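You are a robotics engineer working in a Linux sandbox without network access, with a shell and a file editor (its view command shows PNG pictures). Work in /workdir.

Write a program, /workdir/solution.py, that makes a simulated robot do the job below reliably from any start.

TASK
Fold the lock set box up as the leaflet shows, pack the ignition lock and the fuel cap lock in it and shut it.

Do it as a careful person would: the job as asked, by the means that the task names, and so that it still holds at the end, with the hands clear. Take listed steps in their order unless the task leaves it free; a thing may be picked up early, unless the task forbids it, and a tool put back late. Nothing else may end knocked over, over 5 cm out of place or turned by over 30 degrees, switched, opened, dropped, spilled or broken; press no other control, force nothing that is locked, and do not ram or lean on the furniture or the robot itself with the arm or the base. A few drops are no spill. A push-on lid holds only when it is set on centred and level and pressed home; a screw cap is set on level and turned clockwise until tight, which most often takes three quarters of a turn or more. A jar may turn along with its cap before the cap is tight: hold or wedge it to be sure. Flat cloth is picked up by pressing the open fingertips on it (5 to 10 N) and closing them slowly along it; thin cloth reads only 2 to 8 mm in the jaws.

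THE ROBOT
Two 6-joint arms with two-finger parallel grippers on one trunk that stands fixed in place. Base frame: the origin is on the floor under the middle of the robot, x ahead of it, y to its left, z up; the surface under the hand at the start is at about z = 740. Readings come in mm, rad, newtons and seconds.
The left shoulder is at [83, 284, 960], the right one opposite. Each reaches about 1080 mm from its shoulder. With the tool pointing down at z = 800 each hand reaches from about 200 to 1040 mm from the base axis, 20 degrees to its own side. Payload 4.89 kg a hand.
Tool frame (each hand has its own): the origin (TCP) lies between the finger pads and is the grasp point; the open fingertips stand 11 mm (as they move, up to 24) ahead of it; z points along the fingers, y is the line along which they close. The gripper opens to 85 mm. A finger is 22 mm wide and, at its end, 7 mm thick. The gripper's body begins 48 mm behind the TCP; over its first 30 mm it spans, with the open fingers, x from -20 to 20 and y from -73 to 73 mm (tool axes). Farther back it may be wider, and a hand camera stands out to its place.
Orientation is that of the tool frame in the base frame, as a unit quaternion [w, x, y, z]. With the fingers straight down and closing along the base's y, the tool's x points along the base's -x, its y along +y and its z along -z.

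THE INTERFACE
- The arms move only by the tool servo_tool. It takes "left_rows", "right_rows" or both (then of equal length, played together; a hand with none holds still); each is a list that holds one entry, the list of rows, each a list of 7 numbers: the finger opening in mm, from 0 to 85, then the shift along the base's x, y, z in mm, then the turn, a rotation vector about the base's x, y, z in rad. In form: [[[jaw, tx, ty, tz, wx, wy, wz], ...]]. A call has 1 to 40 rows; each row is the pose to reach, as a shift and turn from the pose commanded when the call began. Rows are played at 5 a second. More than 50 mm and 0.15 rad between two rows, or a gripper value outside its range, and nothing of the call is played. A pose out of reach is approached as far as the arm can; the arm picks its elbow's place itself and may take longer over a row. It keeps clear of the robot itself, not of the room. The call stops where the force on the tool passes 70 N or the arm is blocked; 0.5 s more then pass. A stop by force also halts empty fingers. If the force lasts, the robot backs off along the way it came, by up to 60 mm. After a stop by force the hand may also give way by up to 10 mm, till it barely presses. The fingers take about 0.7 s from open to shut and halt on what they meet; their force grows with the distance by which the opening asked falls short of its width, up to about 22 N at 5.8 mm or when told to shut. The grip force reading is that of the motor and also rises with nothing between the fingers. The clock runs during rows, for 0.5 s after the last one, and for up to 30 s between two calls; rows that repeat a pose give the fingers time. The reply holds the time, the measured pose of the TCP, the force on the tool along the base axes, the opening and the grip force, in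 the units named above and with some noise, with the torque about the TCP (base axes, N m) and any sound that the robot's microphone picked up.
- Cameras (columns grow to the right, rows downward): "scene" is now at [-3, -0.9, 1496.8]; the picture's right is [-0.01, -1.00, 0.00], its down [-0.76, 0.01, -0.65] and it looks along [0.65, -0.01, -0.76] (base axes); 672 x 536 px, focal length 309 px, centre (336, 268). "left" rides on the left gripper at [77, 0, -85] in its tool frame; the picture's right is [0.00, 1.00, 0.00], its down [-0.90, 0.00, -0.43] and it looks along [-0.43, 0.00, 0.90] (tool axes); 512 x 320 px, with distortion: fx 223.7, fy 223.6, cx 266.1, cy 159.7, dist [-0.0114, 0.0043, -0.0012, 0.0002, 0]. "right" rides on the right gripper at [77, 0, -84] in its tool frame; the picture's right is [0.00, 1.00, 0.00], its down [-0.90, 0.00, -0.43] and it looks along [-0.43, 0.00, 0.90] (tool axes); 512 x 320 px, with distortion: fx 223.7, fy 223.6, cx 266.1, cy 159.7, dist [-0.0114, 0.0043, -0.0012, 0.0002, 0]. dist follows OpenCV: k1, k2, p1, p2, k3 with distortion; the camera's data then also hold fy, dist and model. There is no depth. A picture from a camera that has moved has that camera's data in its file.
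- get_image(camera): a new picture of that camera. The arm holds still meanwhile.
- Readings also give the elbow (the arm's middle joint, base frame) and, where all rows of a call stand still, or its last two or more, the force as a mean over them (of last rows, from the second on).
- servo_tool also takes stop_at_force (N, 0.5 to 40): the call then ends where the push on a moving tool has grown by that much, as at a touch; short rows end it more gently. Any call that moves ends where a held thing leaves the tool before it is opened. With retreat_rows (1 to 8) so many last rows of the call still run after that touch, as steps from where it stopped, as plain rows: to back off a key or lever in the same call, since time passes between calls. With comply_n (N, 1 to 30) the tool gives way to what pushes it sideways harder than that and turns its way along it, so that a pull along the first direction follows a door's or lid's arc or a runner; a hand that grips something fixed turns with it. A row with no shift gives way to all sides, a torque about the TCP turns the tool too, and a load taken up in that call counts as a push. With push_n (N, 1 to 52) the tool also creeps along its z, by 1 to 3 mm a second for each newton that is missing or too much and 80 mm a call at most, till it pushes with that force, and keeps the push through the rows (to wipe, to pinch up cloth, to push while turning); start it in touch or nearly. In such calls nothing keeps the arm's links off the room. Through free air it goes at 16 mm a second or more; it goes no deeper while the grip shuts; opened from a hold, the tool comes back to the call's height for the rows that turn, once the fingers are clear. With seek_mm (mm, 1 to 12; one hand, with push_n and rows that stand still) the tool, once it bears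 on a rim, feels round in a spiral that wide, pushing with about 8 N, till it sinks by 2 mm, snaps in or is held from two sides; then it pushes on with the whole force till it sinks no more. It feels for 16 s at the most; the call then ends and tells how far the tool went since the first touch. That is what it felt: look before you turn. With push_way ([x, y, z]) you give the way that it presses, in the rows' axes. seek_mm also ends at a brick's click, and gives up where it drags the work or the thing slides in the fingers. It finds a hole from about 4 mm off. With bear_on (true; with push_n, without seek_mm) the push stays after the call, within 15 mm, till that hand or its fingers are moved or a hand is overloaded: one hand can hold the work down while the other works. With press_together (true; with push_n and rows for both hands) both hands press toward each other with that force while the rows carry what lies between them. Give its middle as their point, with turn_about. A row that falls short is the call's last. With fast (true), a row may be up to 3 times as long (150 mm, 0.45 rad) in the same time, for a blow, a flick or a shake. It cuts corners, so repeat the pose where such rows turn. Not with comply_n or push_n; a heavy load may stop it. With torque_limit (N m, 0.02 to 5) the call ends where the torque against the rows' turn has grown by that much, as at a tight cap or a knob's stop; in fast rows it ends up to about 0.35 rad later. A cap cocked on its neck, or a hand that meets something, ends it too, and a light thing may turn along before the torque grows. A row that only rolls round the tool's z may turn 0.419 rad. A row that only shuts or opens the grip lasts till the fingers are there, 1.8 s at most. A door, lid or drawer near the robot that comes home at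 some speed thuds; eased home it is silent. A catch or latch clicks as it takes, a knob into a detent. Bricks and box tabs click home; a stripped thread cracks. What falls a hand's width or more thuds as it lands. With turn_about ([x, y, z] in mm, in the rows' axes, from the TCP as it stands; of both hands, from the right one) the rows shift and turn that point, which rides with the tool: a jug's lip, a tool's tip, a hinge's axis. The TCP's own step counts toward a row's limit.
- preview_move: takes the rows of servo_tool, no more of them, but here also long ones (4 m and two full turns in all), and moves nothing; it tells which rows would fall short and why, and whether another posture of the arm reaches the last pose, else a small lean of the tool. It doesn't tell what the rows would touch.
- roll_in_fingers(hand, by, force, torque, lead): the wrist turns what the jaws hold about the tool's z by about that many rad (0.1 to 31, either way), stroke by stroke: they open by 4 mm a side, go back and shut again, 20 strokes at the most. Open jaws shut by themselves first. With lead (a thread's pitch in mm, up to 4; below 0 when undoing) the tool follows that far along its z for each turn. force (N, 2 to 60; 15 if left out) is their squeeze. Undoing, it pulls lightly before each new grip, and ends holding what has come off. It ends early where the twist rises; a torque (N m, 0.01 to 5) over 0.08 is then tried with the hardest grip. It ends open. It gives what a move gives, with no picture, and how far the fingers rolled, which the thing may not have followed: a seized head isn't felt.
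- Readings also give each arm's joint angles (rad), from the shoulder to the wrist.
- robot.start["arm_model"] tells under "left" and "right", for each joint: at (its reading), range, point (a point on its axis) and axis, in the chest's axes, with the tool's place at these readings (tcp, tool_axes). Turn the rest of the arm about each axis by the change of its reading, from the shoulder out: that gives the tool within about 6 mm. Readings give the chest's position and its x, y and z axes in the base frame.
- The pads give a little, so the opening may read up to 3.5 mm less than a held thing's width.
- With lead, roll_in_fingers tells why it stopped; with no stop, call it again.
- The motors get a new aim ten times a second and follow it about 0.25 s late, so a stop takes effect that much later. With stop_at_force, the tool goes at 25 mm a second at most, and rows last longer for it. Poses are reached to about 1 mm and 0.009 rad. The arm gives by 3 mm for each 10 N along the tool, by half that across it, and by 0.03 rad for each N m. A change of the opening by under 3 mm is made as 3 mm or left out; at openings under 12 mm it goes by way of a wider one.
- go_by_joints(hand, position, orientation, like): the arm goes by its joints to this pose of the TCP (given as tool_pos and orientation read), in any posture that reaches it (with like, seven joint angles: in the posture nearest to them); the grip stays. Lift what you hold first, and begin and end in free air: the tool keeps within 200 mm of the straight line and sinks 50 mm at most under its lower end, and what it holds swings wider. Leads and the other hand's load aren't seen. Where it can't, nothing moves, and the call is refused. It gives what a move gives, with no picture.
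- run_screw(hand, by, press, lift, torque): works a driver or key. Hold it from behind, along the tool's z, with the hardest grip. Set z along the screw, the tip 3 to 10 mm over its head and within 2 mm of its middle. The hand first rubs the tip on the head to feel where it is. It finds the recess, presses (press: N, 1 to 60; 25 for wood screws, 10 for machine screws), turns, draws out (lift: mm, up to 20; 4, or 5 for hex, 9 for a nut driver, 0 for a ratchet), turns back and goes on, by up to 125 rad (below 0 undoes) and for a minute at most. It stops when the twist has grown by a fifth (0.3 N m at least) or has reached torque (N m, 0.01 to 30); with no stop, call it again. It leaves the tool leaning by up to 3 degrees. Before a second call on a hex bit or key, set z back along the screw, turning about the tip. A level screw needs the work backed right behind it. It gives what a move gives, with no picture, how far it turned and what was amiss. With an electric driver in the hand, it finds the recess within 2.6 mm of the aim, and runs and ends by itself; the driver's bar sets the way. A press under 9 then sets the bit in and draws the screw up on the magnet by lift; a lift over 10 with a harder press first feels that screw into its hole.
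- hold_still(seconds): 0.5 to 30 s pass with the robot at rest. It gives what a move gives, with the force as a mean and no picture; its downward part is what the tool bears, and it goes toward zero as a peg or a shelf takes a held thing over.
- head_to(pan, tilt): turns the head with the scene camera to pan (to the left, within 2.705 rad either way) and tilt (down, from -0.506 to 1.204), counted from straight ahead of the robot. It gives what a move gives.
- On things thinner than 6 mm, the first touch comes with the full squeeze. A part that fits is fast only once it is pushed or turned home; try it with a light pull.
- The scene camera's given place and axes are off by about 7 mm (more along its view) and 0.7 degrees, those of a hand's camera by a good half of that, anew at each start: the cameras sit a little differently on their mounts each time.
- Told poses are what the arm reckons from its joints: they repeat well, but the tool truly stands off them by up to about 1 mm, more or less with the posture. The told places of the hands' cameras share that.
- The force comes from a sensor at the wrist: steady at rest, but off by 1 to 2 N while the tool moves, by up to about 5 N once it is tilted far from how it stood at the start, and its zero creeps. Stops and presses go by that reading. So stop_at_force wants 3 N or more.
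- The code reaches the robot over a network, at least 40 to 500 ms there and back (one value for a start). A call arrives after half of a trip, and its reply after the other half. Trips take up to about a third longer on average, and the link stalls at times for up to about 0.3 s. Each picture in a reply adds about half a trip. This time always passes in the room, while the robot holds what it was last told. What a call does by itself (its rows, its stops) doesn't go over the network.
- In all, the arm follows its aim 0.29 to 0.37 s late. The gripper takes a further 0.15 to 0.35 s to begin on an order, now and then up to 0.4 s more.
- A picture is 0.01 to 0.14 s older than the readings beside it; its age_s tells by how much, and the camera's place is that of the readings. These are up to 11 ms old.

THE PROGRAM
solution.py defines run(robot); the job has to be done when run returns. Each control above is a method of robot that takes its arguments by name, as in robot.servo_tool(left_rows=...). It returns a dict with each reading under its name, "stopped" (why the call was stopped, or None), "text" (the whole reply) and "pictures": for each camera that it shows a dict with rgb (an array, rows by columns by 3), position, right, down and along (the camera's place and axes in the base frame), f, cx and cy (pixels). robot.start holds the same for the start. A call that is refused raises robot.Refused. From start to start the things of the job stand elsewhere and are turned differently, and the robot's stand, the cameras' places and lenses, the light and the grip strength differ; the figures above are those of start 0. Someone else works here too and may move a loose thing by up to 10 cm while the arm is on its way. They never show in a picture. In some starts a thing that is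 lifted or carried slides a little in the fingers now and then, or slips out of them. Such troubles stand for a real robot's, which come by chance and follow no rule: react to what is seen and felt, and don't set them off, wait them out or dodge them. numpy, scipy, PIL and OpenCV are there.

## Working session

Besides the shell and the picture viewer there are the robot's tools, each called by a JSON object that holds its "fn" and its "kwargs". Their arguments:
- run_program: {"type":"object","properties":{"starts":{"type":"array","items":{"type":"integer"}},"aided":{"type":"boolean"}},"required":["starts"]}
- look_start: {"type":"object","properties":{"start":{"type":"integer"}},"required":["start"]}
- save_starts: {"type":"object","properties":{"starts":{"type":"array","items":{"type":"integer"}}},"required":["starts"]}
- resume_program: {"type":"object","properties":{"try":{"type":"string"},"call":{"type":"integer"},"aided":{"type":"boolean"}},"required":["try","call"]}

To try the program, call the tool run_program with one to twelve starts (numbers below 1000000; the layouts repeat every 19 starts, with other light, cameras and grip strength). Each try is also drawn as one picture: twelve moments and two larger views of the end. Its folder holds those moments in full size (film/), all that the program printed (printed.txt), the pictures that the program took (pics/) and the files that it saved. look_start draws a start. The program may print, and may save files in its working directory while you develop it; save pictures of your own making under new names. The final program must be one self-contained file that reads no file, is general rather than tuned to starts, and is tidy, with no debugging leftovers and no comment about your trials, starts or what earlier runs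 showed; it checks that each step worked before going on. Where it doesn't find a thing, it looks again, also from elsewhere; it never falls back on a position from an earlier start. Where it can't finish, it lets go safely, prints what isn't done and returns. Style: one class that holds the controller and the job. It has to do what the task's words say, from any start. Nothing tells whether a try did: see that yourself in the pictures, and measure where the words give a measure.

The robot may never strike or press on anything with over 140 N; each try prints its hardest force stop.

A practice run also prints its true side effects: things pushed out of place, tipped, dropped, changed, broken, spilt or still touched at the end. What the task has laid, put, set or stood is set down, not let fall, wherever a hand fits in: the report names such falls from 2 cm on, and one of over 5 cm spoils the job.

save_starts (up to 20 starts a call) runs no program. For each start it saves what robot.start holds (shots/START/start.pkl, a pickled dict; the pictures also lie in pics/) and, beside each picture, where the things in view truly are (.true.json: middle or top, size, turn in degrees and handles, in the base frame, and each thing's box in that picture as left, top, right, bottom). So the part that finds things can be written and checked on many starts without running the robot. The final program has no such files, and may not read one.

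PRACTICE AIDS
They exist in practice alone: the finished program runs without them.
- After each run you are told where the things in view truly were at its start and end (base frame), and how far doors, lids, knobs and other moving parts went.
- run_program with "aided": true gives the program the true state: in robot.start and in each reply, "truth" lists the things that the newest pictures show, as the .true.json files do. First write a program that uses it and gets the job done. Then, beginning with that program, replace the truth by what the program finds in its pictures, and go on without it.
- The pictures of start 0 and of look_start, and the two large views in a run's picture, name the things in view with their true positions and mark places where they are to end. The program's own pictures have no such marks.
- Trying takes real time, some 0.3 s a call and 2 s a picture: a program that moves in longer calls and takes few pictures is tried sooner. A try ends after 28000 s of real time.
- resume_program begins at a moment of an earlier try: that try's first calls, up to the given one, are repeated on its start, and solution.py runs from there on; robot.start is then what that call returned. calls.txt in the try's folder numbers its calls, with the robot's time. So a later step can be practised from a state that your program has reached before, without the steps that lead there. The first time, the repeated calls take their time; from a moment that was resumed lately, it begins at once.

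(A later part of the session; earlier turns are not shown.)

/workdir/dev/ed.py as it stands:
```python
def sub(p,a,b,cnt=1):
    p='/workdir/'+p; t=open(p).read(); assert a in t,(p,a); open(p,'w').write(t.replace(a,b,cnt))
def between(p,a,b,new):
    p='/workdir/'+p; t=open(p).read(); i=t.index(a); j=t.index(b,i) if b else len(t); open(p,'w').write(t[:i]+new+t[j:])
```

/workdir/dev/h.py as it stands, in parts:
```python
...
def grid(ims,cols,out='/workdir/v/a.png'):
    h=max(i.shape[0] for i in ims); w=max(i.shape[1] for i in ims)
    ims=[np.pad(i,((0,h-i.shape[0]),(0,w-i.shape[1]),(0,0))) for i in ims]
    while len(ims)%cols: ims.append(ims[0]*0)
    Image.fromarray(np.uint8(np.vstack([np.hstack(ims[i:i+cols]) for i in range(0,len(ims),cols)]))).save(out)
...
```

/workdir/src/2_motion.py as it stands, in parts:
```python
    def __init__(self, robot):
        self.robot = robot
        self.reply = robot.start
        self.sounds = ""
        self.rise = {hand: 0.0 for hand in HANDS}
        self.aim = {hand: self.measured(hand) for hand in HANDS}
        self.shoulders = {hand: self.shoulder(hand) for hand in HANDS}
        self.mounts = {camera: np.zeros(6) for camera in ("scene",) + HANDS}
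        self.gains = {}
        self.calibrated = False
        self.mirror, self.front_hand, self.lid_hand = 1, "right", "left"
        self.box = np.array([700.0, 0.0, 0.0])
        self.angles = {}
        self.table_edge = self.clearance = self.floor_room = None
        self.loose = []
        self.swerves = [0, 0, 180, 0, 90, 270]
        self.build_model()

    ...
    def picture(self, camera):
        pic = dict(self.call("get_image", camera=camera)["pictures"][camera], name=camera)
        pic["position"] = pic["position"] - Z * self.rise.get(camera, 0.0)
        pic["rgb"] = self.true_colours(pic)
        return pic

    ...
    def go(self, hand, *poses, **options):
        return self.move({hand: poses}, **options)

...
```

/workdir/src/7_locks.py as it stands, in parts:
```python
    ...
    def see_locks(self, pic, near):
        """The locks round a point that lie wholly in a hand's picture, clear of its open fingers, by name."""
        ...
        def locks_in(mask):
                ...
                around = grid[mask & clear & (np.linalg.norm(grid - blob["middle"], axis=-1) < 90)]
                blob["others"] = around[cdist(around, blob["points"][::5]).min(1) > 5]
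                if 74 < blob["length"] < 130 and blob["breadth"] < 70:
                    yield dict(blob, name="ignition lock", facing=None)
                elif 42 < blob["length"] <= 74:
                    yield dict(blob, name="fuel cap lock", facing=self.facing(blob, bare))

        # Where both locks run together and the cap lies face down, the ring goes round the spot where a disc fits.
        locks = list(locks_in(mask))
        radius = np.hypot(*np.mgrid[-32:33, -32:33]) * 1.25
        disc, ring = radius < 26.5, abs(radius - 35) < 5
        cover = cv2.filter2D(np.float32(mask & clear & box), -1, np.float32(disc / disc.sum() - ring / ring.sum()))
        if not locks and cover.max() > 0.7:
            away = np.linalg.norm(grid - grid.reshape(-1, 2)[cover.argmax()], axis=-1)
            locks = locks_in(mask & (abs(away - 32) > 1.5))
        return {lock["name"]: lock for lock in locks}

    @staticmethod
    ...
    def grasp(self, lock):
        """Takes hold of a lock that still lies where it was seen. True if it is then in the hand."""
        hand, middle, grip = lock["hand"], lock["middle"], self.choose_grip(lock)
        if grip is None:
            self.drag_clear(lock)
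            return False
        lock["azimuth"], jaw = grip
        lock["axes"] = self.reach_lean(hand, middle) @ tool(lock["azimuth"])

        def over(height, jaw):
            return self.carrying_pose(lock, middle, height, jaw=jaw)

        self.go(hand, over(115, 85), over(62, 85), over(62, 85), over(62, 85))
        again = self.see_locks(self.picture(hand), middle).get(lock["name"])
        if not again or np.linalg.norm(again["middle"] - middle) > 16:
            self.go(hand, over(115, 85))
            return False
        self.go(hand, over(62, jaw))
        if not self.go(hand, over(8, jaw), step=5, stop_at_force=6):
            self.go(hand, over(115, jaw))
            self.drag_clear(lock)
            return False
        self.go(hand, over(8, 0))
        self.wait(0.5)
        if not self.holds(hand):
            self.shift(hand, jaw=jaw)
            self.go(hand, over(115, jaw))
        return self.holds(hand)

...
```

View /workdir/v/a.png

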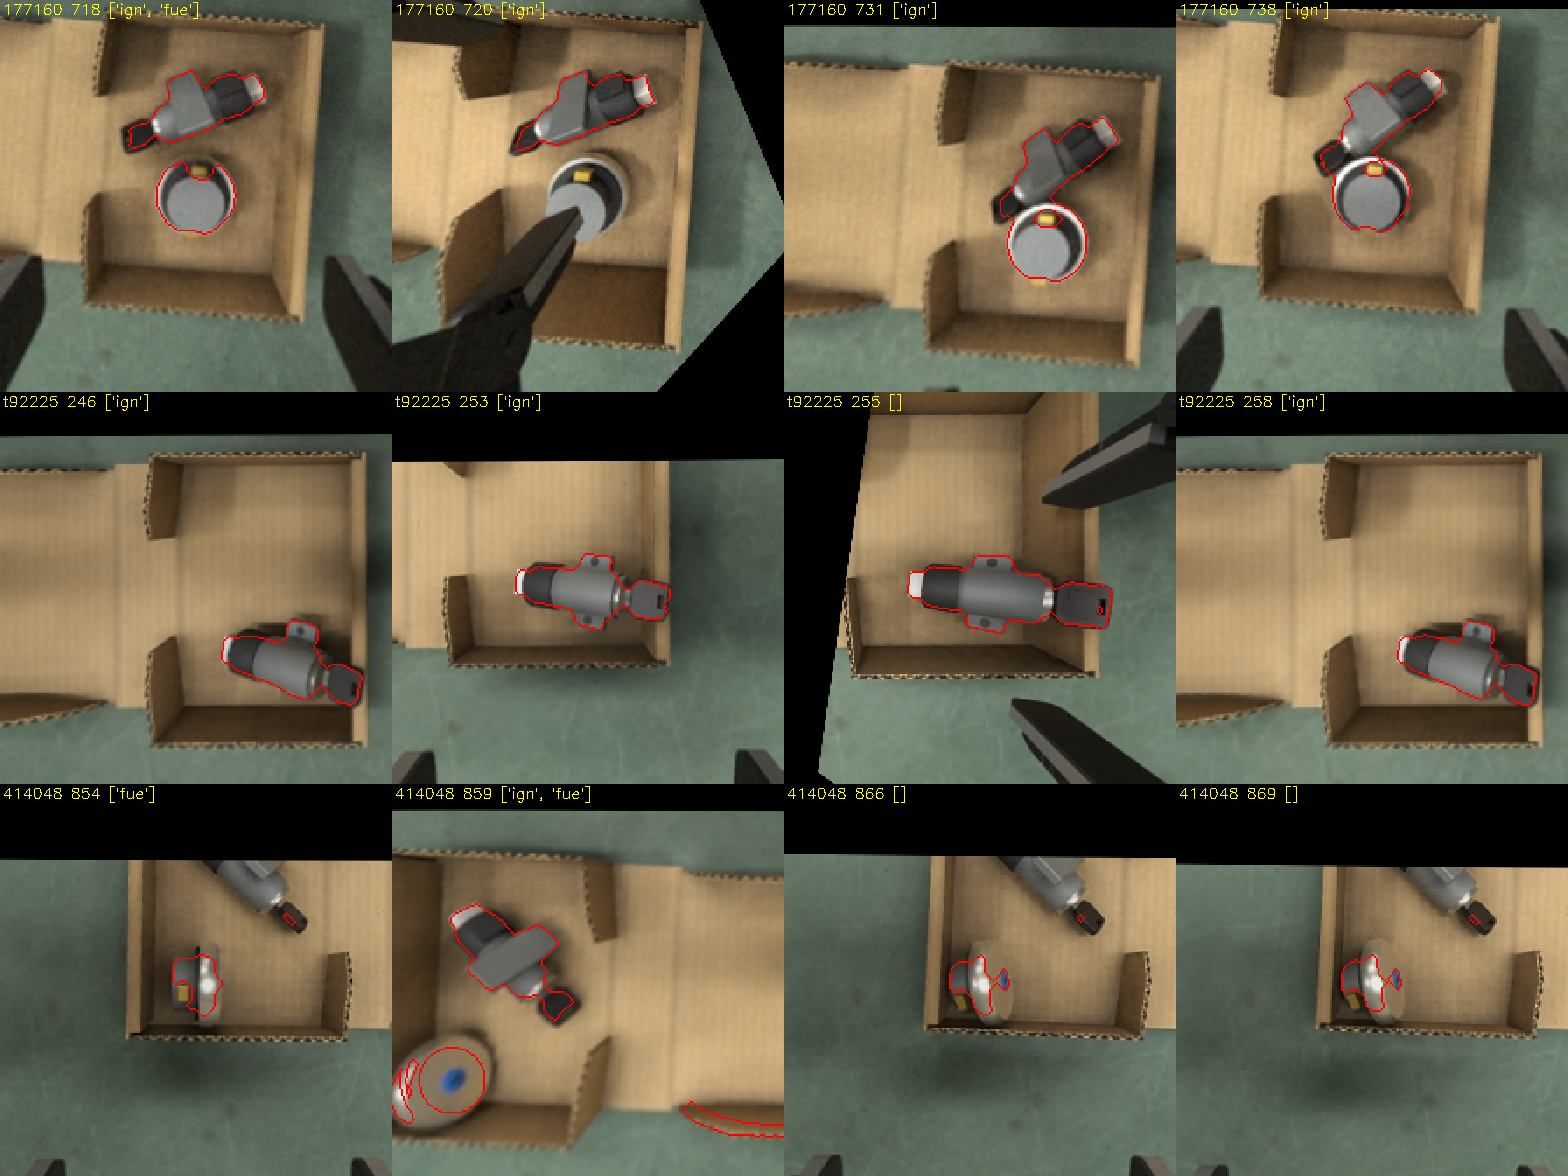

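```bash
cd /workdir && python3 - <<'E'
exec(open('dev/ed.py').read())
sub('src/7_locks.py','''        locks = list(locks_in(mask))
        radius''','''        locks = {lock["name"]: lock for lock in locks_in(mask)}
        radius''')
sub('src/7_locks.py','''        if not locks and cover.max() > 0.7:
            away = np.linalg.norm(grid - grid.reshape(-1, 2)[cover.argmax()], axis=-1)
            locks = locks_in(mask & (abs(away - 32) > 1.5))
        return {lock["name"]: lock for lock in locks}
''','''        if "fuel cap lock" not in locks and cover.max() > 0.7:
            away = np.linalg.norm(grid - grid.reshape(-1, 2)[cover.argmax()], axis=-1)
            locks = {lock["name"]: lock for lock in locks_in(mask & (abs(away - 32) > 1.5))}
        return locks
''')
sub('src/7_locks.py','''        again = self.see_locks(self.picture(hand), middle).get(lock["name"])
        if not again or np.linalg.norm(again["middle"] - middle) > 16:
            self.go(hand, over(115, 85))
            return False
''','''        again = self.see_locks(self.picture(hand), middle).get(lock["name"])
        # A lock that is propped up looks wrong from close by, but a second look from above finds it unmoved.
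        unmoved = np.linalg.norm(middle - self.doubted) < 8
        if not unmoved and (not again or np.linalg.norm(again["middle"] - middle) > 16):
            self.doubted = middle
            self.go(hand, over(115, 85))
            return False
''')
sub('src/1_head.py','''        self.swerves = [0, 0, 180, 0, 90, 270]
''','''        self.doubted = np.zeros(2)
        self.swerves = [0, 0, 180, 0, 90, 270]
''') if 'self.swerves = [' in open('src/1_head.py').read() else sub('src/2_motion.py','''        self.swerves = [0, 0, 180, 0, 90, 270]
''','''        self.doubted = np.zeros(2)
        self.swerves = [0, 0, 180, 0, 90, 270]
''')
E
grep -n "doubted" src/*; cd dev; python3 t17.py '065_start177160:718,720,731,738'; for f in t14.py t15.py t16.py; do echo "== $f"; cat $f; done
```

```text
src/2_motion.py:17:        self.doubted = np.zeros(2)
src/7_locks.py:164:        unmoved = np.linalg.norm(middle - self.doubted) < 8
src/7_locks.py:166:            self.doubted = middle
718 {'ign': (100, 42, None, np.True_, (np.float64(112.16845031890364), 54)), 'fue': (55, 47, None, np.True_, (180, 80))}
720 {'ign': (101, 42, None, np.True_, (np.float64(112.71020654180165), 54))}
731 {'fue': (56, 55, None, np.True_, (195, 80)), 'ign': (97, 40, None, np.True_, (np.float64(125.35629420461292), 54))}
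738 {'ign': (101, 41, None, np.True_, (np.float64(125.7171197068718), 54)), 'fue': (55, 53, None, np.True_, (195, 80))}
== t14.py
exec(open('/workdir/dev/t9.py').read().split("if __name__")[0])
old={}; exec(open('/workdir/dev/final_v6.py').read(),old); Old=old['LockSetPacker']
C='fuel cap lock'; st0=[]
for run in sum([sorted(glob.glob('/workdir/runs/'+a)) for a in sys.argv[1:]],[]):
    if not os.path.exists(run+'/shots.json'): continue
    try: S=shots(run); K=gains(run,0)
    except Exception as e: continue
    G.clear(); seenk=set()
    for sh in S:
        w=' '.join(sh['where'])
        try:
            if sh['cam'] not in G: st([sh],K)
        except Exception as e: break
        if sh['edge'] is None or sh['cam']=='scene' or not any(k in w for k in('examine','grasp','pack_locks')): continue
        t=sh['locks'].get(C)
        s,(p,)=st([sh],K); o=Old.__new__(Old); o.__dict__=dict(s.__dict__)
        kind='insp' if 'look_at_box' in w else 'grasp' if 'grasp' in w else 'exam'
        if kind=='insp': c=s.in_base((0,50),s.box)
        else:
            cc=[(np.linalg.norm(s.project(p,np.array(t2['centre']))-[266,110]),k) for k,t2 in sh['locks'].items()]
            if not cc: continue
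            c=np.array(sh['locks'][min(cc)[1]]['centre'][:2])
        key=(kind,sh['cam'],tuple(np.round(c/5)),t and tuple(np.round(np.array(t['centre'])/3)))
        if key in seenk: continue
        seenk.add(key)
        a,b=s.see_locks(p,c),o.see_locks(p,c)
        d=lambda f:{k[:3]:(round(np.linalg.norm(v['middle']-sh['locks'][k]['centre'][:2])) if k in sh['locks'] else None,round(v['length']),round(v['breadth'])) for k,v in f.items()}
        f=a.get(C,{}).get('faceless'); n=None if f is None else len(f)
        aimed=t and np.linalg.norm(c-t['centre'][:2])<1
        if t and t['tilt'] in(0,) and C in a and kind=='exam' and aimed: st0.append((n if n is not None else -1,a[C]['breadth']))
        if set(a)!=set(b) or any(np.linalg.norm(a[k]['middle']-b[k]['middle'])>3 for k in a) or (t and t['tilt']>5 and (aimed or kind=='insp')) or (n and kind=='exam' and aimed):
            print(run[-14:],sh['n'],kind,'tilt',t and t['tilt'],'bare',n,None if not n else round(np.degrees(np.arctan2(*f.sum(0)[::-1]))),'new',d(a),'old',d(b),flush=True)
st0=np.array(st0); print(len(st0),np.sort(st0[:,0])[[0,1,-3,-2,-1]],np.sort(st0[:,1])[[0,1,2,-1]])
== t15.py
exec(open('/workdir/dev/t9.py').read().split("if __name__")[0])
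C='fuel cap lock'; R=[]
F=LockSetPacker.facing
def fac(cap,bare): cap['nb']=len(bare); fac.last=(len(bare),round(cap['breadth'])); return F(cap,bare)
LockSetPacker.facing=staticmethod(fac)
for run in sum([sorted(glob.glob('/workdir/runs/'+a)) for a in sys.argv[1:]],[]):
    if not os.path.exists(run+'/shots.json'): continue
    try: S=shots(run); K=gains(run,0)
    except Exception as e: continue
    G.clear(); seenk=set()
    for sh in S:
        w=' '.join(sh['where'])
        try:
            if sh['cam'] not in G: st([sh],K)
        except Exception as e: break
        t=sh['locks'].get(C)
        if not t or sh['edge'] is None or sh['cam']=='scene' or not('pack_locks' in w and 'look_at_box' in w): continue
        s,(p,)=st([sh],K); a=s.see_locks(p,s.in_base((0,50),s.box))
        if C in a and s.in_tray(a[C]):
            front=(sh['cam']=='right')==(sh['mirror']>0)
            R.append((t['tilt'],front,a[C]['facing'] is not None,*fac.last))
import collections
for k,v in sorted(collections.Counter(r[:3] for r in R).items()): print(k,v,'bare',sorted(r[3] for r in R if r[:3]==k)[-5:],'breadth',sorted(r[4] for r in R if r[:3]==k)[:5])
== t16.py
exec(open('/workdir/dev/t9.py').read().split("if __name__")[0])
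old={}; exec(open('/workdir/dev/final_v6.py').read(),old); Old=old['LockSetPacker']
C='fuel cap lock'; I='ignition lock'; DBG=[]; DI=[]; DD=[]; DC=[]; cnt=0
for run in sum([sorted(glob.glob('/workdir/runs/'+a)) for a in sys.argv[1:]],[]):
    if not os.path.exists(run+'/shots.json'): continue
    try: S=shots(run); K=gains(run,0)
    except Exception as e: continue
    G.clear(); seenk=set()
    for sh in S:
        w=' '.join(sh['where'])
        try:
            if sh['cam'] not in G: st([sh],K)
        except Exception as e: break
        if sh['edge'] is None or sh['cam']=='scene' or not any(k in w for k in('examine','grasp','pack_locks')): continue
        if '063_start92225' in run and sh['n']>560: break
        t=sh['locks'].get(C)
        kind='insp' if 'look_at_box' in w else 'grasp' if 'grasp' in w else 'exam'
        key=(kind,sh['cam'],tuple(np.round(np.array(sh['tool'][0])/15)),tuple(tuple(np.round(np.array(x['centre'])/3)) for x in sh['locks'].values()))
        if key in seenk or not sh['locks']: continue
        seenk.add(key)
        s,(p,)=st([sh],K); o=Old.__new__(Old); o.__dict__=dict(s.__dict__)
        if kind=='insp': c=s.in_base((0,50),s.box)
        else:
            cc=[(np.linalg.norm(s.project(p,np.array(t2['centre']))-[266,110]),k) for k,t2 in sh['locks'].items()]
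            c=np.array(sh['locks'][min(cc)[1]]['centre'][:2])
        DBG.clear(); a,b=s.see_locks(p,c),o.see_locks(p,c); cnt+=1
        if kind=='exam':
            for k,v in a.items():
                if np.linalg.norm(v['middle']-c)<30:
                    g=s.choose_grip(v); DC.append((k[:3],bool(s.in_tray(v)) if s.angles else None,g and (g[0] if k==C else 0,g[1])))
        if DBG:
            depth,grid_,box=DBG[0]
            for k,L in((I,DI),(C,DC)):
                if k in sh['locks'] and (k in a or k in b):
                    m=np.linalg.norm(grid_-sh['locks'][k]['centre'][:2],axis=-1)<20
                    if m.any(): (DI if k==I else DD).append((round(float(depth[m].max()),2),kind,sh['locks'][k]['tilt'])) if depth[m].max()>.3 else 0
        d=lambda f:{k[:3]:(round(np.linalg.norm(v['middle']-sh['locks'][k]['centre'][:2])) if k in sh['locks'] else None,round(v['length']),round(v['breadth']))+(('T',) if v.get('facing') is not None else()) for k,v in f.items()}
        if set(a)!=set(b) or any(np.linalg.norm(a[k]['middle']-b[k]['middle'])>3 for k in a) or (C in a and t and (a[C]['facing'] is None)!=(t['tilt'] in(0,180)) and kind!='grasp'):
            print(run[-14:],sh['n'],kind,'tilt',t and t['tilt'],'new',d(a),'old',d(b),flush=True)
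import collections
print(cnt,'ign breadth',sorted(DI)[-8:],collections.Counter(DC))
print(sorted(DD)[:25])
```

```bash
cd /workdir/dev && ls ../runs | sed 's/_.*//' | uniq -c | tail -14 | tr '\n' ' '; (timeout 550 python3 t16.py '060_*' '061_*' > /tmp/o1.txt 2>&1 &  timeout 550 python3 t16.py '059_*' '058_*' > /tmp/o2.txt 2>&1 & timeout 550 python3 t16.py '057_*' '056_*' > /tmp/o3.txt 2>&1 & timeout 550 python3 t16.py '065_*' > /tmp/o4.txt 2>&1 & wait); for i in 1 2 3 4; do echo == $i; cut -c1-220 /tmp/o$i.txt | tail -40; done
```

```text
      3 052       5 053      12 054       1 055      12 056       1 057       2 058      12 059       1 060      12 061       3 062       4 063       4 064       4 065 == 1
0 ign breadth [] Counter()
[]
== 2
0 ign breadth [] Counter()
[]
== 3
0 ign breadth [] Counter()
[]
== 4
65_start177160 627 exam tilt 180 new {'fue': (2, 56, 51), 'ign': (7, 99, 43)} old {}
65_start177160 663 exam tilt 180 new {'ign': (8, 99, 41), 'fue': (3, 58, 50)} old {}
65_start177160 665 grasp tilt 180 new {'fue': (3, 59, 48), 'ign': (6, 101, 45)} old {}
65_start177160 731 insp tilt 180 new {'fue': (2, 56, 55), 'ign': (8, 97, 40)} old {'ign': (18, 118, 65)}
65_start177160 732 insp tilt 180 new {} old {'ign': (17, 122, 77)}
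65_start177160 738 exam tilt 180 new {'fue': (4, 55, 54), 'ign': (8, 101, 41)} old {'ign': (16, 120, 65)}
65_start177160 744 exam tilt 180 new {'ign': (8, 101, 41), 'fue': (3, 55, 53)} old {'ign': (16, 119, 65)}
65_start414048 241 insp tilt None new {'fue': (None, 56, 49)} old {'ign': (18, 80, 50)}
65_start414048 445 insp tilt None new {'fue': (None, 56, 50)} old {'ign': (17, 80, 51)}
65_start414048 466 insp tilt None new {'fue': (None, 55, 49)} old {'ign': (18, 79, 50)}
65_start414048 854 exam tilt 90 new {'fue': (3, 44, 31, 'T')} old {}
65_start414048 859 insp tilt 70 new {'ign': (6, 102, 57), 'fue': (7, 46, 45, 'T')} old {'ign': (6, 102, 57)}
65_start414048 872 exam tilt 70 new {'fue': (12, 55, 46, 'T'), 'ign': (12, 83, 43)} old {'ign': (12, 83, 43)}
65_start643427 451 insp tilt 47 new {'fue': (15, 55, 47, 'T'), 'ign': (7, 99, 42)} old {'fue': (13, 47, 39), 'ign': (7, 99, 42)}
65_start643427 452 insp tilt 47 new {'fue': (12, 63, 54), 'ign': (20, 81, 37)} old {'fue': (12, 63, 52), 'ign': (20, 81, 37)}
65_start643427 458 exam tilt 47 new {'fue': (11, 55, 49, 'T'), 'ign': (8, 98, 42)} old {'fue': (11, 53, 37), 'ign': (8, 98, 42)}
65_start643427 471 insp tilt 47 new {'fue': (15, 53, 47, 'T'), 'ign': (7, 99, 42)} old {'fue': (12, 46, 37), 'ign': (7, 99, 42)}
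65_start643427 472 insp tilt 47 new {'fue': (11, 63, 54), 'ign': (20, 80, 37)} old {'fue': (12, 63, 52), 'ign': (20, 80, 37)}
65_start643427 478 exam tilt 47 new {'fue': (9, 51, 46, 'T')} old {}
65_start643427 677 insp tilt 61 new {'fue': (10, 55, 46, 'T'), 'ign': (10, 85, 39)} old {'ign': (10, 85, 39)}
65_start643427 684 exam tilt 61 new {'fue': (4, 45, 39, 'T'), 'ign': (13, 84, 40)} old {'ign': (13, 84, 40)}
65_start643427 698 insp tilt 61 new {'fue': (10, 55, 47, 'T'), 'ign': (6, 97, 38)} old {'ign': (6, 97, 38)}
65_start643427 705 exam tilt 61 new {'fue': (9, 55, 46, 'T')} old {}
65_start643427 723 exam tilt 61 new {'fue': (3, 44, 37, 'T'), 'ign': (14, 83, 40)} old {'ign': (14, 83, 40)}
65_start643427 796 insp tilt 61 new {'fue': (9, 55, 46, 'T'), 'ign': (6, 98, 38)} old {'ign': (6, 98, 38)}
65_start643427 817 insp tilt 61 new {'fue': (8, 55, 47, 'T'), 'ign': (7, 92, 38)} old {'ign': (7, 92, 38)}
65_start643427 824 exam tilt 61 new {'fue': (10, 55, 46, 'T')} old {}
65_start643427 829 insp tilt 61 new {'fue': (8, 55, 46, 'T'), 'ign': (11, 84, 37)} old {'ign': (11, 84, 37)}
065_start92225 715 insp tilt 170 new {'fue': (5, 56, 46), 'ign': (6, 107, 43)} old {'ign': (26, 100, 106)}
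065_start92225 716 insp tilt 170 new {'fue': (10, 58, 46, 'T'), 'ign': (4, 101, 52)} old {'ign': (27, 111, 93)}
065_start92225 722 exam tilt 170 new {'fue': (2, 56, 46, 'T'), 'ign': (5, 105, 41)} old {'ign': (24, 96, 100)}
065_start92225 724 grasp tilt 170 new {'ign': (7, 112, 40)} old {}
065_start92225 924 exam tilt 61 new {'fue': (9, 55, 46, 'T')} old {}
065_start92225 1010 insp tilt 180 new {'ign': (5, 107, 48), 'fue': (0, 56, 54)} old {'ign': (24, 124, 80)}
065_start92225 1011 insp tilt 180 new {'ign': (6, 101, 47), 'fue': (4, 58, 48)} old {'ign': (22, 121, 74)}
065_start92225 1017 exam tilt 180 new {'fue': (2, 55, 47), 'ign': (3, 106, 48)} old {'ign': (23, 125, 78)}
065_start92225 1053 exam tilt 180 new {'fue': (2, 55, 53)} old {}
065_start92225 1055 grasp tilt 180 new {'fue': (4, 58, 47)} old {}
411 ign breadth [] Counter({('ign', True, (0, 54)): 41, ('fue', True, (180, 80)): 17, ('ign', False, (0, 54)): 9, ('fue', False, (180, 80)): 6, ('fue', True, None): 6, ('ign', False, None): 3, ('ign', True, None): 3, ('f
[]
```

```bash
cd /workdir && python3 - <<'E'
exec(open('dev/ed.py').read())
sub('src/7_locks.py','''        if "fuel cap lock" not in locks and cover.max() > 0.7:
''','''        if cover.max() > 0.7 and all(lock["length"] > 74 and lock["breadth"] > 58 for lock in locks.values()):
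''')
E
ls runs/*/shots.json | sed 's/runs.//; s/_.*//' | uniq -c | tail -22 | tr '\n' ' '; nproc
```

```text
      9 036       1 037       1 038       1 039       1 040       1 041       1 042       1 043       1 044       1 045       1 046       1 047       1 048      10 049       3 052       5 053       1 055       1 057       3 062       4 063       4 064       4 065 2
```

```bash
cd /workdir/dev && (timeout 560 python3 t16.py '049_*' '052_*' '053_*' '055_*' '057_*' '036_*' > /tmp/o1.txt 2>&1 &  timeout 560 python3 t16.py '065_start414048' '065_start177160' '064_*' > /tmp/o2.txt 2>&1 & wait); echo == 1; cut -c1-200 /tmp/o1.txt | tail -30; echo == 2;  grep -E "tilt (None|0) " /tmp/o2.txt | cut -c1-200 | tail -20; grep -E "177160 (73|74)" /tmp/o2.txt | cut -c1-200
```

```text
== 1
324 ign breadth [] Counter({('fue', False, (180, 80)): 30, ('ign', False, (0, 54)): 28, ('fue', None, (180, 80)): 12, ('ign', None, (0, 54)): 8})
[]
== 2
65_start177160 498 insp tilt 0 new {'ign': (19, 80, 47), 'fue': (17, 54, 46, 'T')} old {'ign': (19, 80, 47), 'fue': (21, 55, 35)}
65_start177160 731 insp tilt 180 new {'fue': (2, 56, 55), 'ign': (8, 97, 40)} old {'ign': (18, 118, 65)}
65_start177160 732 insp tilt 180 new {} old {'ign': (17, 122, 77)}
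65_start177160 738 exam tilt 180 new {'fue': (4, 55, 54), 'ign': (8, 101, 41)} old {'ign': (16, 120, 65)}
65_start177160 744 exam tilt 180 new {'ign': (8, 101, 41), 'fue': (3, 55, 53)} old {'ign': (16, 119, 65)}
```

```bash
cd /workdir && ls runs/065_start92225 runs/061_start307555; cat runs/061_start307555/printed.txt; cat sm; grep -l "slipped" runs/0[56]*/printed.txt | head -30
```

```text
runs/065_start92225:
calls.txt
film
film.png
log.txt
pics
printed.txt
shots.json
solution.py
trials.txt
#!/usr/bin/env python3
# sm RUNPREFIX : one-line summaries of dev logs
import sys,re,glob
for d in sorted(glob.glob('/workdir/runs/'+sys.argv[1]+'*')):
    try: L=open(d+'/log.txt').read().split('\n')
    except Exception: continue
    fit=[float(re.search(r', ([\d.]+)\]',l[l.rindex('],'):]).group(1)) for l in L if '# fit_box' in l]
    ang=' '.join(l.split()[2] for l in L if '# measure_angle' in l)
    fm=max([max(abs(int(x)) for x in m.split()) for l in L for m in re.findall(r'f\[([-\d ]+)\]',l)])
    tuck=[l for l in L if ' tuck_lid' in l]
    tf=max([int(m.split()[2]) for l in tuck for m in re.findall(r' L\[[^\]]*\]f\[([^\]]*)\]',l)]+[0])
    fl=max([int(m) for l in tuck for m in re.findall(r'Fl=(\d+)',l)]+[0])
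    n=lambda p: sum(p in l for l in L)
    print(d.split('/')[-1],'fit',min(fit),'ang',ang,'Fmax',fm,'tuck',len(tuck),tf,fl,'free',n('free_tabs'),'slides',n('# plan_slide'),'grasps',n(' grasp:')//5,'lost',n('left the tool'),'drift',n('DRIFT'),'short',n('short'),[l for l in L if l.startswith('time')], open(d+'/printed.txt').read().strip()[-200:].replace('The box is folded, both locks are in it and its lid is shut.','OK'))
runs/050_start285011/printed.txt
runs/050_start475015/printed.txt
runs/050_start783446/printed.txt
runs/051_start848528/printed.txt
runs/051_start98130/printed.txt
runs/052_start110230/printed.txt
runs/053_start225836/printed.txt
runs/054_start274472/printed.txt
runs/056_start708772/printed.txt
runs/056_start901460/printed.txt
runs/059_start412510/printed.txt
runs/059_start784558/printed.txt
runs/060_start307555/printed.txt
runs/061_start565968/printed.txt
runs/061_start643427/printed.txt
runs/061_start734372/printed.txt
runs/063_start92225/printed.txt
runs/065_start414048/printed.txt
runs/065_start643427/printed.txtls: cannot access 'runs/061_start307555': No such file or directory
cat: runs/061_start307555/printed.txt: No such file or directory
```

```bash
cd /workdir && cat runs/065_start643427/trials.txt runs/065_start643427/printed.txt; cat dev/devlog.py | head -60; awk '$1>=1008 && $1<=1070' runs/065_start92225/log.txt | cut -c1-230 | grep -E "grasp|carry|lower|release|transfer" 
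```

```text
0 ign wall True call 244 + 23 ([52, -100, 35], 30) pushes 0 -> ok [([-34, -1, 20], 0)] [709.  50. 177.]
1 ign wall True call 295 + 23 ([31, -6, 20], 0) pushes 0 -> ok [([-29, 3, 20], 0)] [709.  52. 177.]
2 ign in True call 346 + 23 ([35, -8, 20], 0) pushes 0 -> ok [([-30, 4, 20], 0)] [709.  52. 177.]
3 ign wall True call 397 + 24 ([-34, -197, 16], 124) pushes 0 -> ok [([-26, 15, 19], 135)] [709.  52. 177.]
4 fue wall True call 449 + 81 ([62, -36, 27], 47) pushes 2 -> ok [([-33, 13, 19], 135), ([47, 2, 19], 0)] [711.  57. 179.]
5 fue in True call 558 + 89 ([62, 31, 19], 180) pushes 0 -> ok [([-21, 1, 19], 135), ([47, 1, 19], 180)] [710.  57. 179.]
6 fue wall True call 675 + 86 ([23, -12, 27], 61) pushes 2 -> ok [([-22, 15, 19], 124), ([49, 1, 19], 0)] [710.  58. 179.]
7 fue tray True call 794 + 68 ([35, -32, 27], 61) pushes 2 -> ok [([-25, 6, 19], 124), ([46, 2, 19], 0)] [711.  56. 179.]
8 fue wall True call 890 + 44 ([35, -155, 16], 180) pushes 0 -> ok [([-20, 12, 19], 124), ([46, 1, 19], 180)] [711.  56. 179.]
shut
The ignition lock has slipped out of the fingers and has to be picked up again.


# ---- development only
import json, sys, traceback
np.set_printoptions(precision=1,suppress=True,linewidth=200)
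LOG=open('log.txt','w')
def log(*a): print(*a,file=LOG); LOG.flush()
SHORT={'left side':'Ls','right side':'Rs','left front ear':'Lf','right front ear':'Rf','left back ear':'Lb','right back ear':'Rb','front wall':'F','wall top':'T','inner wall':'I','back wall':'B','lid':'Lid','left lid wing':'Lw','right lid wing':'Rw','lid flap':'Fl'}
REF={'left side':(-91.5,0),'right side':(91.5,0),'front wall':(0,-69.1),'back wall':(0,69.1),'lid':(0,117),'lid flap':(0,245.2),'left lid wing':(-86.9,181.3),'right lid wing':(86.9,181.3),'wall top':(0,-117)}
class Dev(LockSetPacker):
    n=0; truth={}; shots=[]
    def true_box(s):
        t=s.truth; b=t.get('lock set box')
        if not b: return None
        now=lambda k: abs(t.get('lock set box '+k,{}).get('now',9))<1
        A=[(0,0)];Q=[b['centre'][:2]]
        for k,v in REF.items():
            if 'lock set box '+k not in t or (k=='wall top' and not now('front wall')) or ('lid' in k and not now('back wall')) or ('lid ' in k and not now('lid')): continue
            A.append(v);Q.append(t['lock set box '+k]['pivot'][:2])
        A=np.array(A,float)@[1,1j];Q=np.array(Q)@[1,1j]
        a=np.angle(np.sum((Q-Q.mean())*np.conj(A-A.mean()))) if len(A)>2 else np.radians(b['yaw'])
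        c=Q.mean()-A.mean()*np.exp(1j*a); return np.array([c.real,c.imag,np.degrees(a)])
    def call(s,name,**kw):
        r=LockSetPacker.call(s,name,**kw); s.n+=1
        if r.get('truth'): s.truth={t['name']:t for t in r['truth']}
        f=sys._getframe(1); st=[]
        while f:
            if f.f_code.co_name not in('call','go','move','shift','<listcomp>','<lambda>','run','wait','both','wrapped','picture') and f.f_globals is globals(): st.append(f'{f.f_code.co_name}:{f.f_lineno}' if not st else f.f_code.co_name)
            f=f.f_back
        o=f"{s.n} {'<'.join(st[:2])}"
        tb=s.true_box(); ang={SHORT[k[13:]]:v['now'] for k,v in s.truth.items() if 'now' in v}
        if name=='get_image':
            o+=' PIC '+kw['camera']
            s.shots.append(dict(n=s.n,cam=kw['camera'],where=st,box=list(s.box),true=None if tb is None else list(tb),ang=ang,angles=dict(s.angles),mirror=s.mirror,mount=list(s.mounts[kw['camera']]),rise=s.rise.get(kw['camera'],0),edge=s.table_edge,locks={k:v for k,v in s.truth.items() if k in LOCKS},tool=None if kw['camera']=='scene' else [np.array(x).tolist() for x in s.measured(kw['camera'])]))
            json.dump(s.shots,open('shots.json','w'))
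        elif name!='head_to':
            for h,l in((s.lid_hand,'L'),(s.front_hand,'F')):
                if s.tip(h)[2]<125: o+=f" {l}{s.tip(h).round(1)}f{s.force(h).round(0).astype(int)}w{s.opening(h):.0f}"
        if tb is not None:
            d=(tb-s.box)[:2]@s.box_axes(s.box)[0][:2,:2]; o+=f" box({d[0]:.1f},{d[1]:.1f},{wrap(tb[2]-s.box[2]):.1f})"+(f"t{s.truth['lock set box']['tilt']}" if s.truth['lock set box']['tilt'] else '')
        o+=' '+' '.join(f"{k}={v:.0f}" for k,v in sorted(ang.items()) if abs(v)>.7)
        for h in HANDS:
            if name=='get_image' and np.linalg.norm(s.measured(h)[0]-s.aim[h][0])>3: o+=f' DRIFT {h} {s.measured(h)[0]-s.aim[h][0]}'
        if name=='get_image' or 'transfer' in st or 'grasp' in ''.join(st): o+=''.join(f" {k[:3]}{np.round(v['centre']).astype(int)}" for k,v in s.truth.items() if k in LOCKS)
        if r.get('stopped'): o+=' STOP '+r['stopped'][:110]
        for l in r['text'].split('\n'):
            if any(w in l for w in('heard','short')): o+=' | '+l[:150]
        log(re.sub(r'\[ +','[',re.sub(r' +',' ',o))); return r
def _wrap(name):
    fn=getattr(LockSetPacker,name)
    def wrapped(s,*a,**k):
        r=fn(s,*a,**k)
        def short(x):
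            if isinstance(x,dict): return {k[:3]:short(v) for k,v in x.items() if k not in('points','name')} if 'rgb' not in x else 'pic'
            if isinstance(x,(list,tuple)): return [short(v) for v in (x if len(x)<8 else x[-1:])]
            if isinstance(x,np.ndarray): return x.round(1).tolist() if x.size<7 else '.'
            return round(float(x),2) if isinstance(x,(float,np.floating)) else x
        log('   #',name,short(r), a[1] if name in('measure_angle','flute_angle') else short(s.loose) if name=='map_table' else short(s.rise) if name=='feel_table' else short(s.mounts) if name=='calibrate' else '',s.table_edge if name=='map_table' else ''); return r
    setattr(Dev,name,wrapped)
for _n in ('fit_box','plan_slide','see_locks','lid_is_down','map_table','feel_table','calibrate','pry','measure_angle','flute_angle','in_hand','lid_state','locks_inside'):
1018 grasp:1156<pack_locks F[-33. 6.9 74.9]f[0 0 0]w85 box(-0.1,-0.9,-0.4) F=89 I=94 Lb=83 Lf=90 Ls=89 Rb=83 Rf=90 Rs=89 Rw=95 T=85 ign[584 64 760] fue[644 61 759]
1019 grasp:1157<pack_locks PIC left box(-0.1,-0.9,-0.4) F=89 I=94 Lb=83 Lf=90 Ls=89 Rb=83 Rf=90 Rs=89 Rw=95 T=85 ign[584 64 760] fue[644 61 759]
1020 grasp:1159<pack_locks box(-0.1,-0.9,-0.4) F=89 I=94 Lb=83 Lf=90 Ls=89 Rb=83 Rf=90 Rs=89 Rw=95 T=85 ign[584 64 760] fue[644 61 759]
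1030 grasp:1156<pack_locks F[-33.1 6.8 74.4]f[1 1 0]w85 box(-0.1,-1.0,-0.4) F=89 I=94 Lb=83 Lf=90 Ls=89 Rb=83 Rf=90 Rs=89 Rw=95 T=85 ign[584 64 760] fue[644 61 759]
1031 grasp:1157<pack_locks PIC left box(-0.1,-1.0,-0.4) F=89 I=94 Lb=83 Lf=90 Ls=89 Rb=83 Rf=90 Rs=89 Rw=95 T=85 ign[584 64 760] fue[644 61 759]
1032 grasp:1159<pack_locks box(-0.1,-1.0,-0.4) F=89 I=94 Lb=83 Lf=90 Ls=89 Rb=83 Rf=90 Rs=89 Rw=95 T=85 ign[584 64 760] fue[644 61 759]
1042 grasp:1156<pack_locks F[-32.7 6.9 74.4]f[1 0 0]w85 box(0.1,-0.9,-0.5) F=89 I=94 Lb=83 Lf=90 Ls=89 Rb=83 Rf=90 Rs=89 Rw=95 T=85 ign[584 64 760] fue[644 61 759]
1043 grasp:1157<pack_locks PIC left box(0.1,-0.9,-0.5) F=89 I=94 Lb=83 Lf=90 Ls=89 Rb=83 Rf=90 Rs=89 Rw=95 T=85 ign[584 64 760] fue[644 61 759]
1044 grasp:1159<pack_locks box(0.1,-0.9,-0.5) F=89 I=94 Lb=83 Lf=90 Ls=89 Rb=83 Rf=90 Rs=89 Rw=95 T=85 ign[584 64 760] fue[644 61 759]
1054 grasp:1156<pack_locks F[26.8 7.3 71. ]f[0 0 0]w85 box(0.0,-1.0,-0.4) F=89 I=94 Lb=83 Lf=90 Ls=89 Lw=96 Rb=83 Rf=90 Rs=89 T=85 ign[584 64 760] fue[644 61 759]
1055 grasp:1157<pack_locks PIC left box(0.0,-1.0,-0.4) F=89 I=94 Lb=83 Lf=90 Ls=89 Lw=96 Rb=83 Rf=90 Rs=89 T=85 ign[584 64 760] fue[644 61 759]
1056 grasp:1161<pack_locks F[26.8 7.3 69.3]f[0 0 1]w80 box(0.0,-1.0,-0.4) F=89 I=94 Lb=83 Lf=90 Ls=89 Lw=96 Rb=83 Rf=90 Rs=89 T=85 ign[584 64 760] fue[644 61 759]
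1057 grasp:1162<pack_locks F[27.2 7.5 14.8]f[1 0 1]w80 box(0.0,-1.0,-0.4) F=89 I=94 Lb=83 Lf=90 Ls=89 Lw=96 Rb=83 Rf=90 Rs=89 T=85 ign[584 64 760] fue[644 61 759]
1058 grasp:1166<pack_locks F[27.2 7.6 8. ]f[0 0 1]w57 box(0.0,-1.0,-0.4) F=89 I=94 Lb=83 Lf=90 Ls=89 Lw=96 Rb=83 Rf=90 Rs=89 T=85 ign[584 64 760] fue[644 58 759]
1059 grasp:1167<pack_locks F[27.2 7.7 8. ]f[0 0 0]w57 box(0.0,-1.0,-0.4) F=89 I=94 Lb=83 Lf=90 Ls=89 Lw=96 Rb=83 Rf=90 Rs=89 T=85 ign[584 64 760] fue[644 58 759]
1060 carry:1181<transfer F[46.9 1.8 73.5]f[0 0 -2]w57 box(0.0,-1.0,-0.4) F=89 I=94 Lb=83 Lf=90 Ls=89 Lw=96 Rb=83 Rf=90 Rs=89 T=85 ign[584 64 760] fue[664 64 824]
1061 lower:1187<transfer F[46.1 2. 7.9]f[0 0 2]w57 box(0.0,-1.0,-0.4) F=89 I=94 Lb=83 Lf=90 Ls=89 Lw=96 Rb=83 Rf=90 Rs=89 T=85 ign[584 64 760] fue[663 63 759] STOP stopped in row 18 (left hand): the force on the tool changed by as
1062 release:259<transfer F[46.1 2. 10.7]f[0 0 1]w68 box(0.0,-1.0,-0.4) F=89 I=94 Lb=83 Lf=90 Ls=89 Lw=96 Rb=83 Rf=90 Rs=89 T=85 ign[584 64 760] fue[663 63 759]
1063 release:260<transfer F[46.7 1.8 110.1]f[0 0 0]w68 box(0.0,-1.0,-0.4) F=89 I=94 Lb=83 Lf=90 Ls=89 Lw=96 Rb=83 Rf=90 Rs=89 T=85 ign[584 64 760] fue[663 63 759]
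1064 transfer:1207<pack_locks F[46.6 1.9 109.9]f[0 0 0]w68 box(0.0,-1.0,-0.4) F=89 I=94 Lb=83 Lf=90 Ls=89 Lw=96 Rb=83 Rf=90 Rs=89 T=85
```

```bash
cd /workdir && ./mk dev/exp_tip.py
```

```text
1529 solution.py
```

{"fn": "run_program", "kwargs": {"starts": [92225,177160], "aided": true}}

```text
start 92225: the program ran to its end; ended at 1746 s after 934 calls; force stops 0; side effects: set ignition was dropped, not set down; ignition lock was let fall 6 cm into its place; picture: runs/066_start92225/film.png
truly, at the start (base frame, mm): lock set box middle [680.0, 32.0, 741.0], turned 157.0 degrees; ignition lock middle [635.0, -294.0, 757.0], turned -173.0 degrees; lock set box inside top [680.0, 30.0, 743.0], turned 157.0 degrees; fuel cap lock middle [589.0, 468.0, 756.0], turned -130.0 degrees; lock set box lid flap middle [575.0, -211.0, 741.0], turned to 0.0 degrees (shut 90.0, open 0.0); lock set box right lid wing middle [511.0, -95.0, 741.0], turned to 0.0 degrees (shut 90.0, open 0.0); lock set box lid middle [608.0, -134.0, 741.0], turned to -0.0 degrees (shut 90.0, open 0.0); lock set box back wall middle [643.0, -54.0, 741.0], turned to -0.0 degrees (shut 90.0, open 0.0); lock set box right back ear middle [538.0, -7.0, 741.0], turned to 0.0 degrees (shut 90.0, open 0.0); lock set box left lid wing middle [704.0, -179.0, 741.0], turned to 0.0 degrees (shut 90.0, open 0.0); lock set box right front ear middle [612.0, 165.0, 741.0], turned to -0.0 degrees (shut 90.0, open 0.0); lock set box left back ear middle [750.0, -99.0, 741.0], turned to 0.0 degrees (shut 90.0, open 0.0); lock set box right side middle [574.0, 78.0, 741.0], turned to 0.0 degrees (shut 90.0, open 0.0); lock set box inner wall middle [739.0, 167.0, 741.0], turned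 to 0.0 degrees (shut 90.0, open 0.0); lock set box wall top middle [728.0, 143.0, 741.0], turned to -0.0 degrees (shut 90.0, open 0.0); lock set box front wall middle [717.0, 118.0, 741.0], turned to -0.0 degrees (shut 90.0, open 0.0)
truly, at the end (base frame, mm): 
truly, parts that move: lock set box lid flap turns from 90 (shut) to 0 (open) degrees: 0 at the start, 0 to 108.4 on the way, 88.1 at the end; lock set box right lid wing turns from 90 (shut) to 0 (open) degrees: 0 at the start, 0 to 158.4 on the way, 94.4 at the end; lock set box lid turns from 90 (shut) to 0 (open) degrees: -0 at the start, -0.2 to 91.3 on the way, 91.3 at the end; lock set box back wall turns from 90 (shut) to 0 (open) degrees: -0 at the start, -1 to 90.5 on the way, 87.2 at the end; lock set box right back ear turns from 90 (shut) to 0 (open) degrees: 0 at the start, -16.3 to 144.5 on the way, 89.4 at the end; lock set box left lid wing turns from 90 (shut) to 0 (open) degrees: 0 at the start, 0 to 161 on the way, 96 at the end; lock set box right front ear turns from 90 (shut) to 0 (open) degrees: -0 at the start, -16.4 to 145.4 on the way, 89.6 at the end; lock set box left back ear turns from 90 (shut) to 0 (open) degrees: 0 at the start, -14.8 to 145.2 on the way, 89.4 at the end
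The ignition lock has slipped out of the fingers and has to be picked up again.

start 177160: the program ran to its end; ended at 1824 s after 936 calls; force stops 0; side effects: fuel cap lock was let fall 4 cm into its place; picture: runs/066_start177160/film.png
truly, at the start (base frame, mm): lock set box middle [634.0, 33.0, 741.0], turned -155.0 degrees; ignition lock middle [613.0, -323.0, 757.0], turned -116.0 degrees; lock set box inside top [634.0, 31.0, 743.0], turned -155.0 degrees; fuel cap lock middle [769.0, 421.0, 756.0], turned -151.0 degrees; lock set box right lid wing middle [617.0, -179.0, 741.0], turned to 0.0 degrees (shut 90.0, open 0.0); lock set box right back ear middle [568.0, -100.0, 741.0], turned to 0.0 degrees (shut 90.0, open 0.0); lock set box right side middle [529.0, -17.0, 741.0], turned to 0.0 degrees (shut 90.0, open 0.0); lock set box lid middle [711.0, -132.0, 741.0], turned to -0.0 degrees (shut 90.0, open 0.0); lock set box back wall middle [673.0, -52.0, 741.0], turned to -0.0 degrees (shut 90.0, open 0.0); lock set box lid flap middle [746.0, -207.0, 741.0], turned to 0.0 degrees (shut 90.0, open 0.0); lock set box left front ear middle [698.0, 168.0, 741.0], turned to -0.0 degrees (shut 90.0, open 0.0); lock set box inner wall middle [571.0, 166.0, 741.0], turned to 0.0 degrees (shut 90.0, open 0.0); lock set box right front ear middle [489.0, 69.0, 741.0], turned to -0.0 degrees (shut 90.0, open 0.0); lock set box wall top middle [582.0, 142.0, 741.0], turned to -0.0 degrees (shut 90.0, open 0.0); lock set box front wall middle [594.0, 117.0, 741.0], turned to -0.0 degrees (shut 90.0, open 0.0); lock set box left lid wing middle [807.0, -90.0, 741.0], turned to 0.0 degrees (shut 90.0, open 0.0)
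truly, at the end (base frame, mm): 
truly, parts that move: lock set box right lid wing turns from 90 (shut) to 0 (open) degrees: 0 at the start, 0 to 158.1 on the way, 93.8 at the end; lock set box right back ear turns from 90 (shut) to 0 (open) degrees: 0 at the start, -18.4 to 145.6 on the way, 89.4 at the end; lock set box right side turns from 90 (shut) to 0 (open) degrees: 0 at the start, 0 to 142.7 on the way, 89.2 at the end; lock set box lid turns from 90 (shut) to 0 (open) degrees: -0 at the start, -0.5 to 91.7 on the way, 91.7 at the end; lock set box back wall turns from 90 (shut) to 0 (open) degrees: -0 at the start, -1 to 90.5 on the way, 87.3 at the end; lock set box lid flap turns from 90 (shut) to 0 (open) degrees: 0 at the start, 0 to 109.2 on the way, 87.8 at the end; lock set box left front ear turns from 90 (shut) to 0 (open) degrees: -0 at the start, -13.4 to 145.7 on the way, 89.6 at the end; lock set box inner wall turns from 90 (shut) to 0 (open) degrees: 0 at the start, -0.1 to 122.7 on the way, 91.6 at the end
```

```bash
cd /workdir; cat runs/066_start92225/trials.txt; cat runs/066_start177160/trials.txt; grep -n "left the tool" runs/066_start92225/log.txt | cut -c1-260 | tail
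```

```text
0 ign wall True call 250 + 24 ([-1, 10, 19], 124) pushes 0 -> ok [([-22, 10, 19], 124)] [ 611.   67. -180.]
1 ign wall True call 302 + 23 ([-16, -8, 20], 0) pushes 0 -> ok [([-29, 4, 20], 0)] [ 611.   69. -179.]
2 ign in True call 351 + 23 ([-28, 5, 20], 0) pushes 0 -> ok [([-29, 4, 20], 0)] [ 611.   70. -179.]
3 ign wall True call 402 + 24 ([123, -150, 16], 135) pushes 0 -> ok [([-29, 3, 19], 124)] [ 613.   57. -182.]
4 fue wall True call 452 + 47 ([1, -162, 16], 0) pushes 0 -> ok [([-24, 12, 19], 124), ([46, 2, 19], 0)] [ 613.   57. -182.]
5 fue in True call 527 + 73 ([29, 22, 19], 180) pushes 0 -> ok [([-30, 4, 19], 124), ([45, 2, 19], 180)] [ 613.   57. -182.]
6 fue wall True call 628 + 56 ([52, -140, 16], 0) pushes 0 -> ok [([-25, 12, 19], 124), ([46, 3, 19], 0)] [ 613.   57. -182.]
7 fue tray True call 716 + 99 ([32, -28, 27], 61) pushes 3 -> ok [([-28, 13, 19], 135), ([47, 2, 19], 0)] [ 613.   58. -182.]
8 fue wall True call 843 + 55 ([58, -95, 24], 59) pushes 1 -> ok [([-33, 11, 19], 135), ([49, 2, 19], 0)] [ 614.   43. -188.]
shut
0 ign wall True call 228 + 24 ([14, 18, 19], 124) pushes 0 -> ok [([-26, 5, 19], 124)] [613.  88. 180.]
1 ign wall True call 280 + 42 ([16, -31, 19], 135) pushes 0 -> ok [([-23, 0, 19], 135)] [615.  90. 179.]
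2 ign in True call 350 + 35 ([51, -6, 35], 151) pushes 0 -> ok [([-24, -2, 19], 135)] [615.  90. 179.]
3 ign wall True call 413 + 23 ([38, -26, 19], 124) pushes 0 -> ok [([-17, 8, 19], 135)] [617.  93. 179.]
4 fue wall True call 464 + 135 ([52, -34, 30], 71) pushes 5 -> ok [([-23, 1, 19], 135), ([48, 2, 19], 0)] [621.  99. 181.]
5 fue in True call 627 + 43 ([55, -5, 19], 0) pushes 0 -> ok [([-24, 0, 19], 135), ([47, 2, 19], 0)] [621.  99. 181.]
6 fue wall True call 698 + 57 ([26, 14, 19], 180) pushes 0 -> ok [([-25, 2, 19], 135), ([48, 2, 19], 180)] [621.  99. 181.]
7 fue tray True call 787 + 43 ([46, 19, 19], 180) pushes 0 -> ok [([-23, 0, 19], 135), ([45, 3, 19], 180)] [621.  99. 181.]
8 fue wall True call 858 + 43 ([44, 20, 19], 0) pushes 0 -> ok [([-24, 1, 19], 135), ([46, 2, 19], 0)] [621.  99. 181.]
shut
434:344 carry:1185<knock F[-19. 4.4 73.4]f[0 0 1]w0 box(0.3,-0.7,-0.3) F=89 I=90 Lb=84 Ls=89 Lw=96 Rb=83 Rf=90 Rs=89 Rw=94 T=89 STOP stopped in row 5 (left hand): the held thing left the tool; the commanded pose is now the measured one
565:445 carry:1185<knock F[4.1 -134.6 67.7]f[0 0 0]w0 box(0.7,-0.7,-0.5) F=89 I=91 Lb=84 Ls=89 Lw=96 Rb=83 Rf=90 Rs=89 Rw=94 T=88 STOP stopped in row 15 (left hand): the held thing left the tool; the commanded pose is now the measured one
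710:555 carry:1185<transfer F[-27.4 4.5 73.3]f[1 0 0]w0 box(0.4,-0.7,-0.3) F=89 I=91 Lb=84 Ls=89 Lw=96 Rb=83 Rf=90 Rs=89 Rw=94 T=88 ign[589 46 759] fue[641 35 759] STOP stopped in row 5 (left hand): the held thing left the tool; the commanded pose is now the m
1186:920 tuck_lid:1340<shut_lid L[0.2 32.8 61.1]f[-1 2 1]w86 F[-0.1 -62.8 62.5]f[-1 -2 0]w0 box(1.3,-2.0,-0.1) B=86 F=89 Fl=108 I=93 Lb=89 Lf=90 Lid=71 Lw=96 Rb=89 Rf=90 Rw=94 T=86 STOP stopped in row 2 (right hand): the held thing left the tool; the commanded
```

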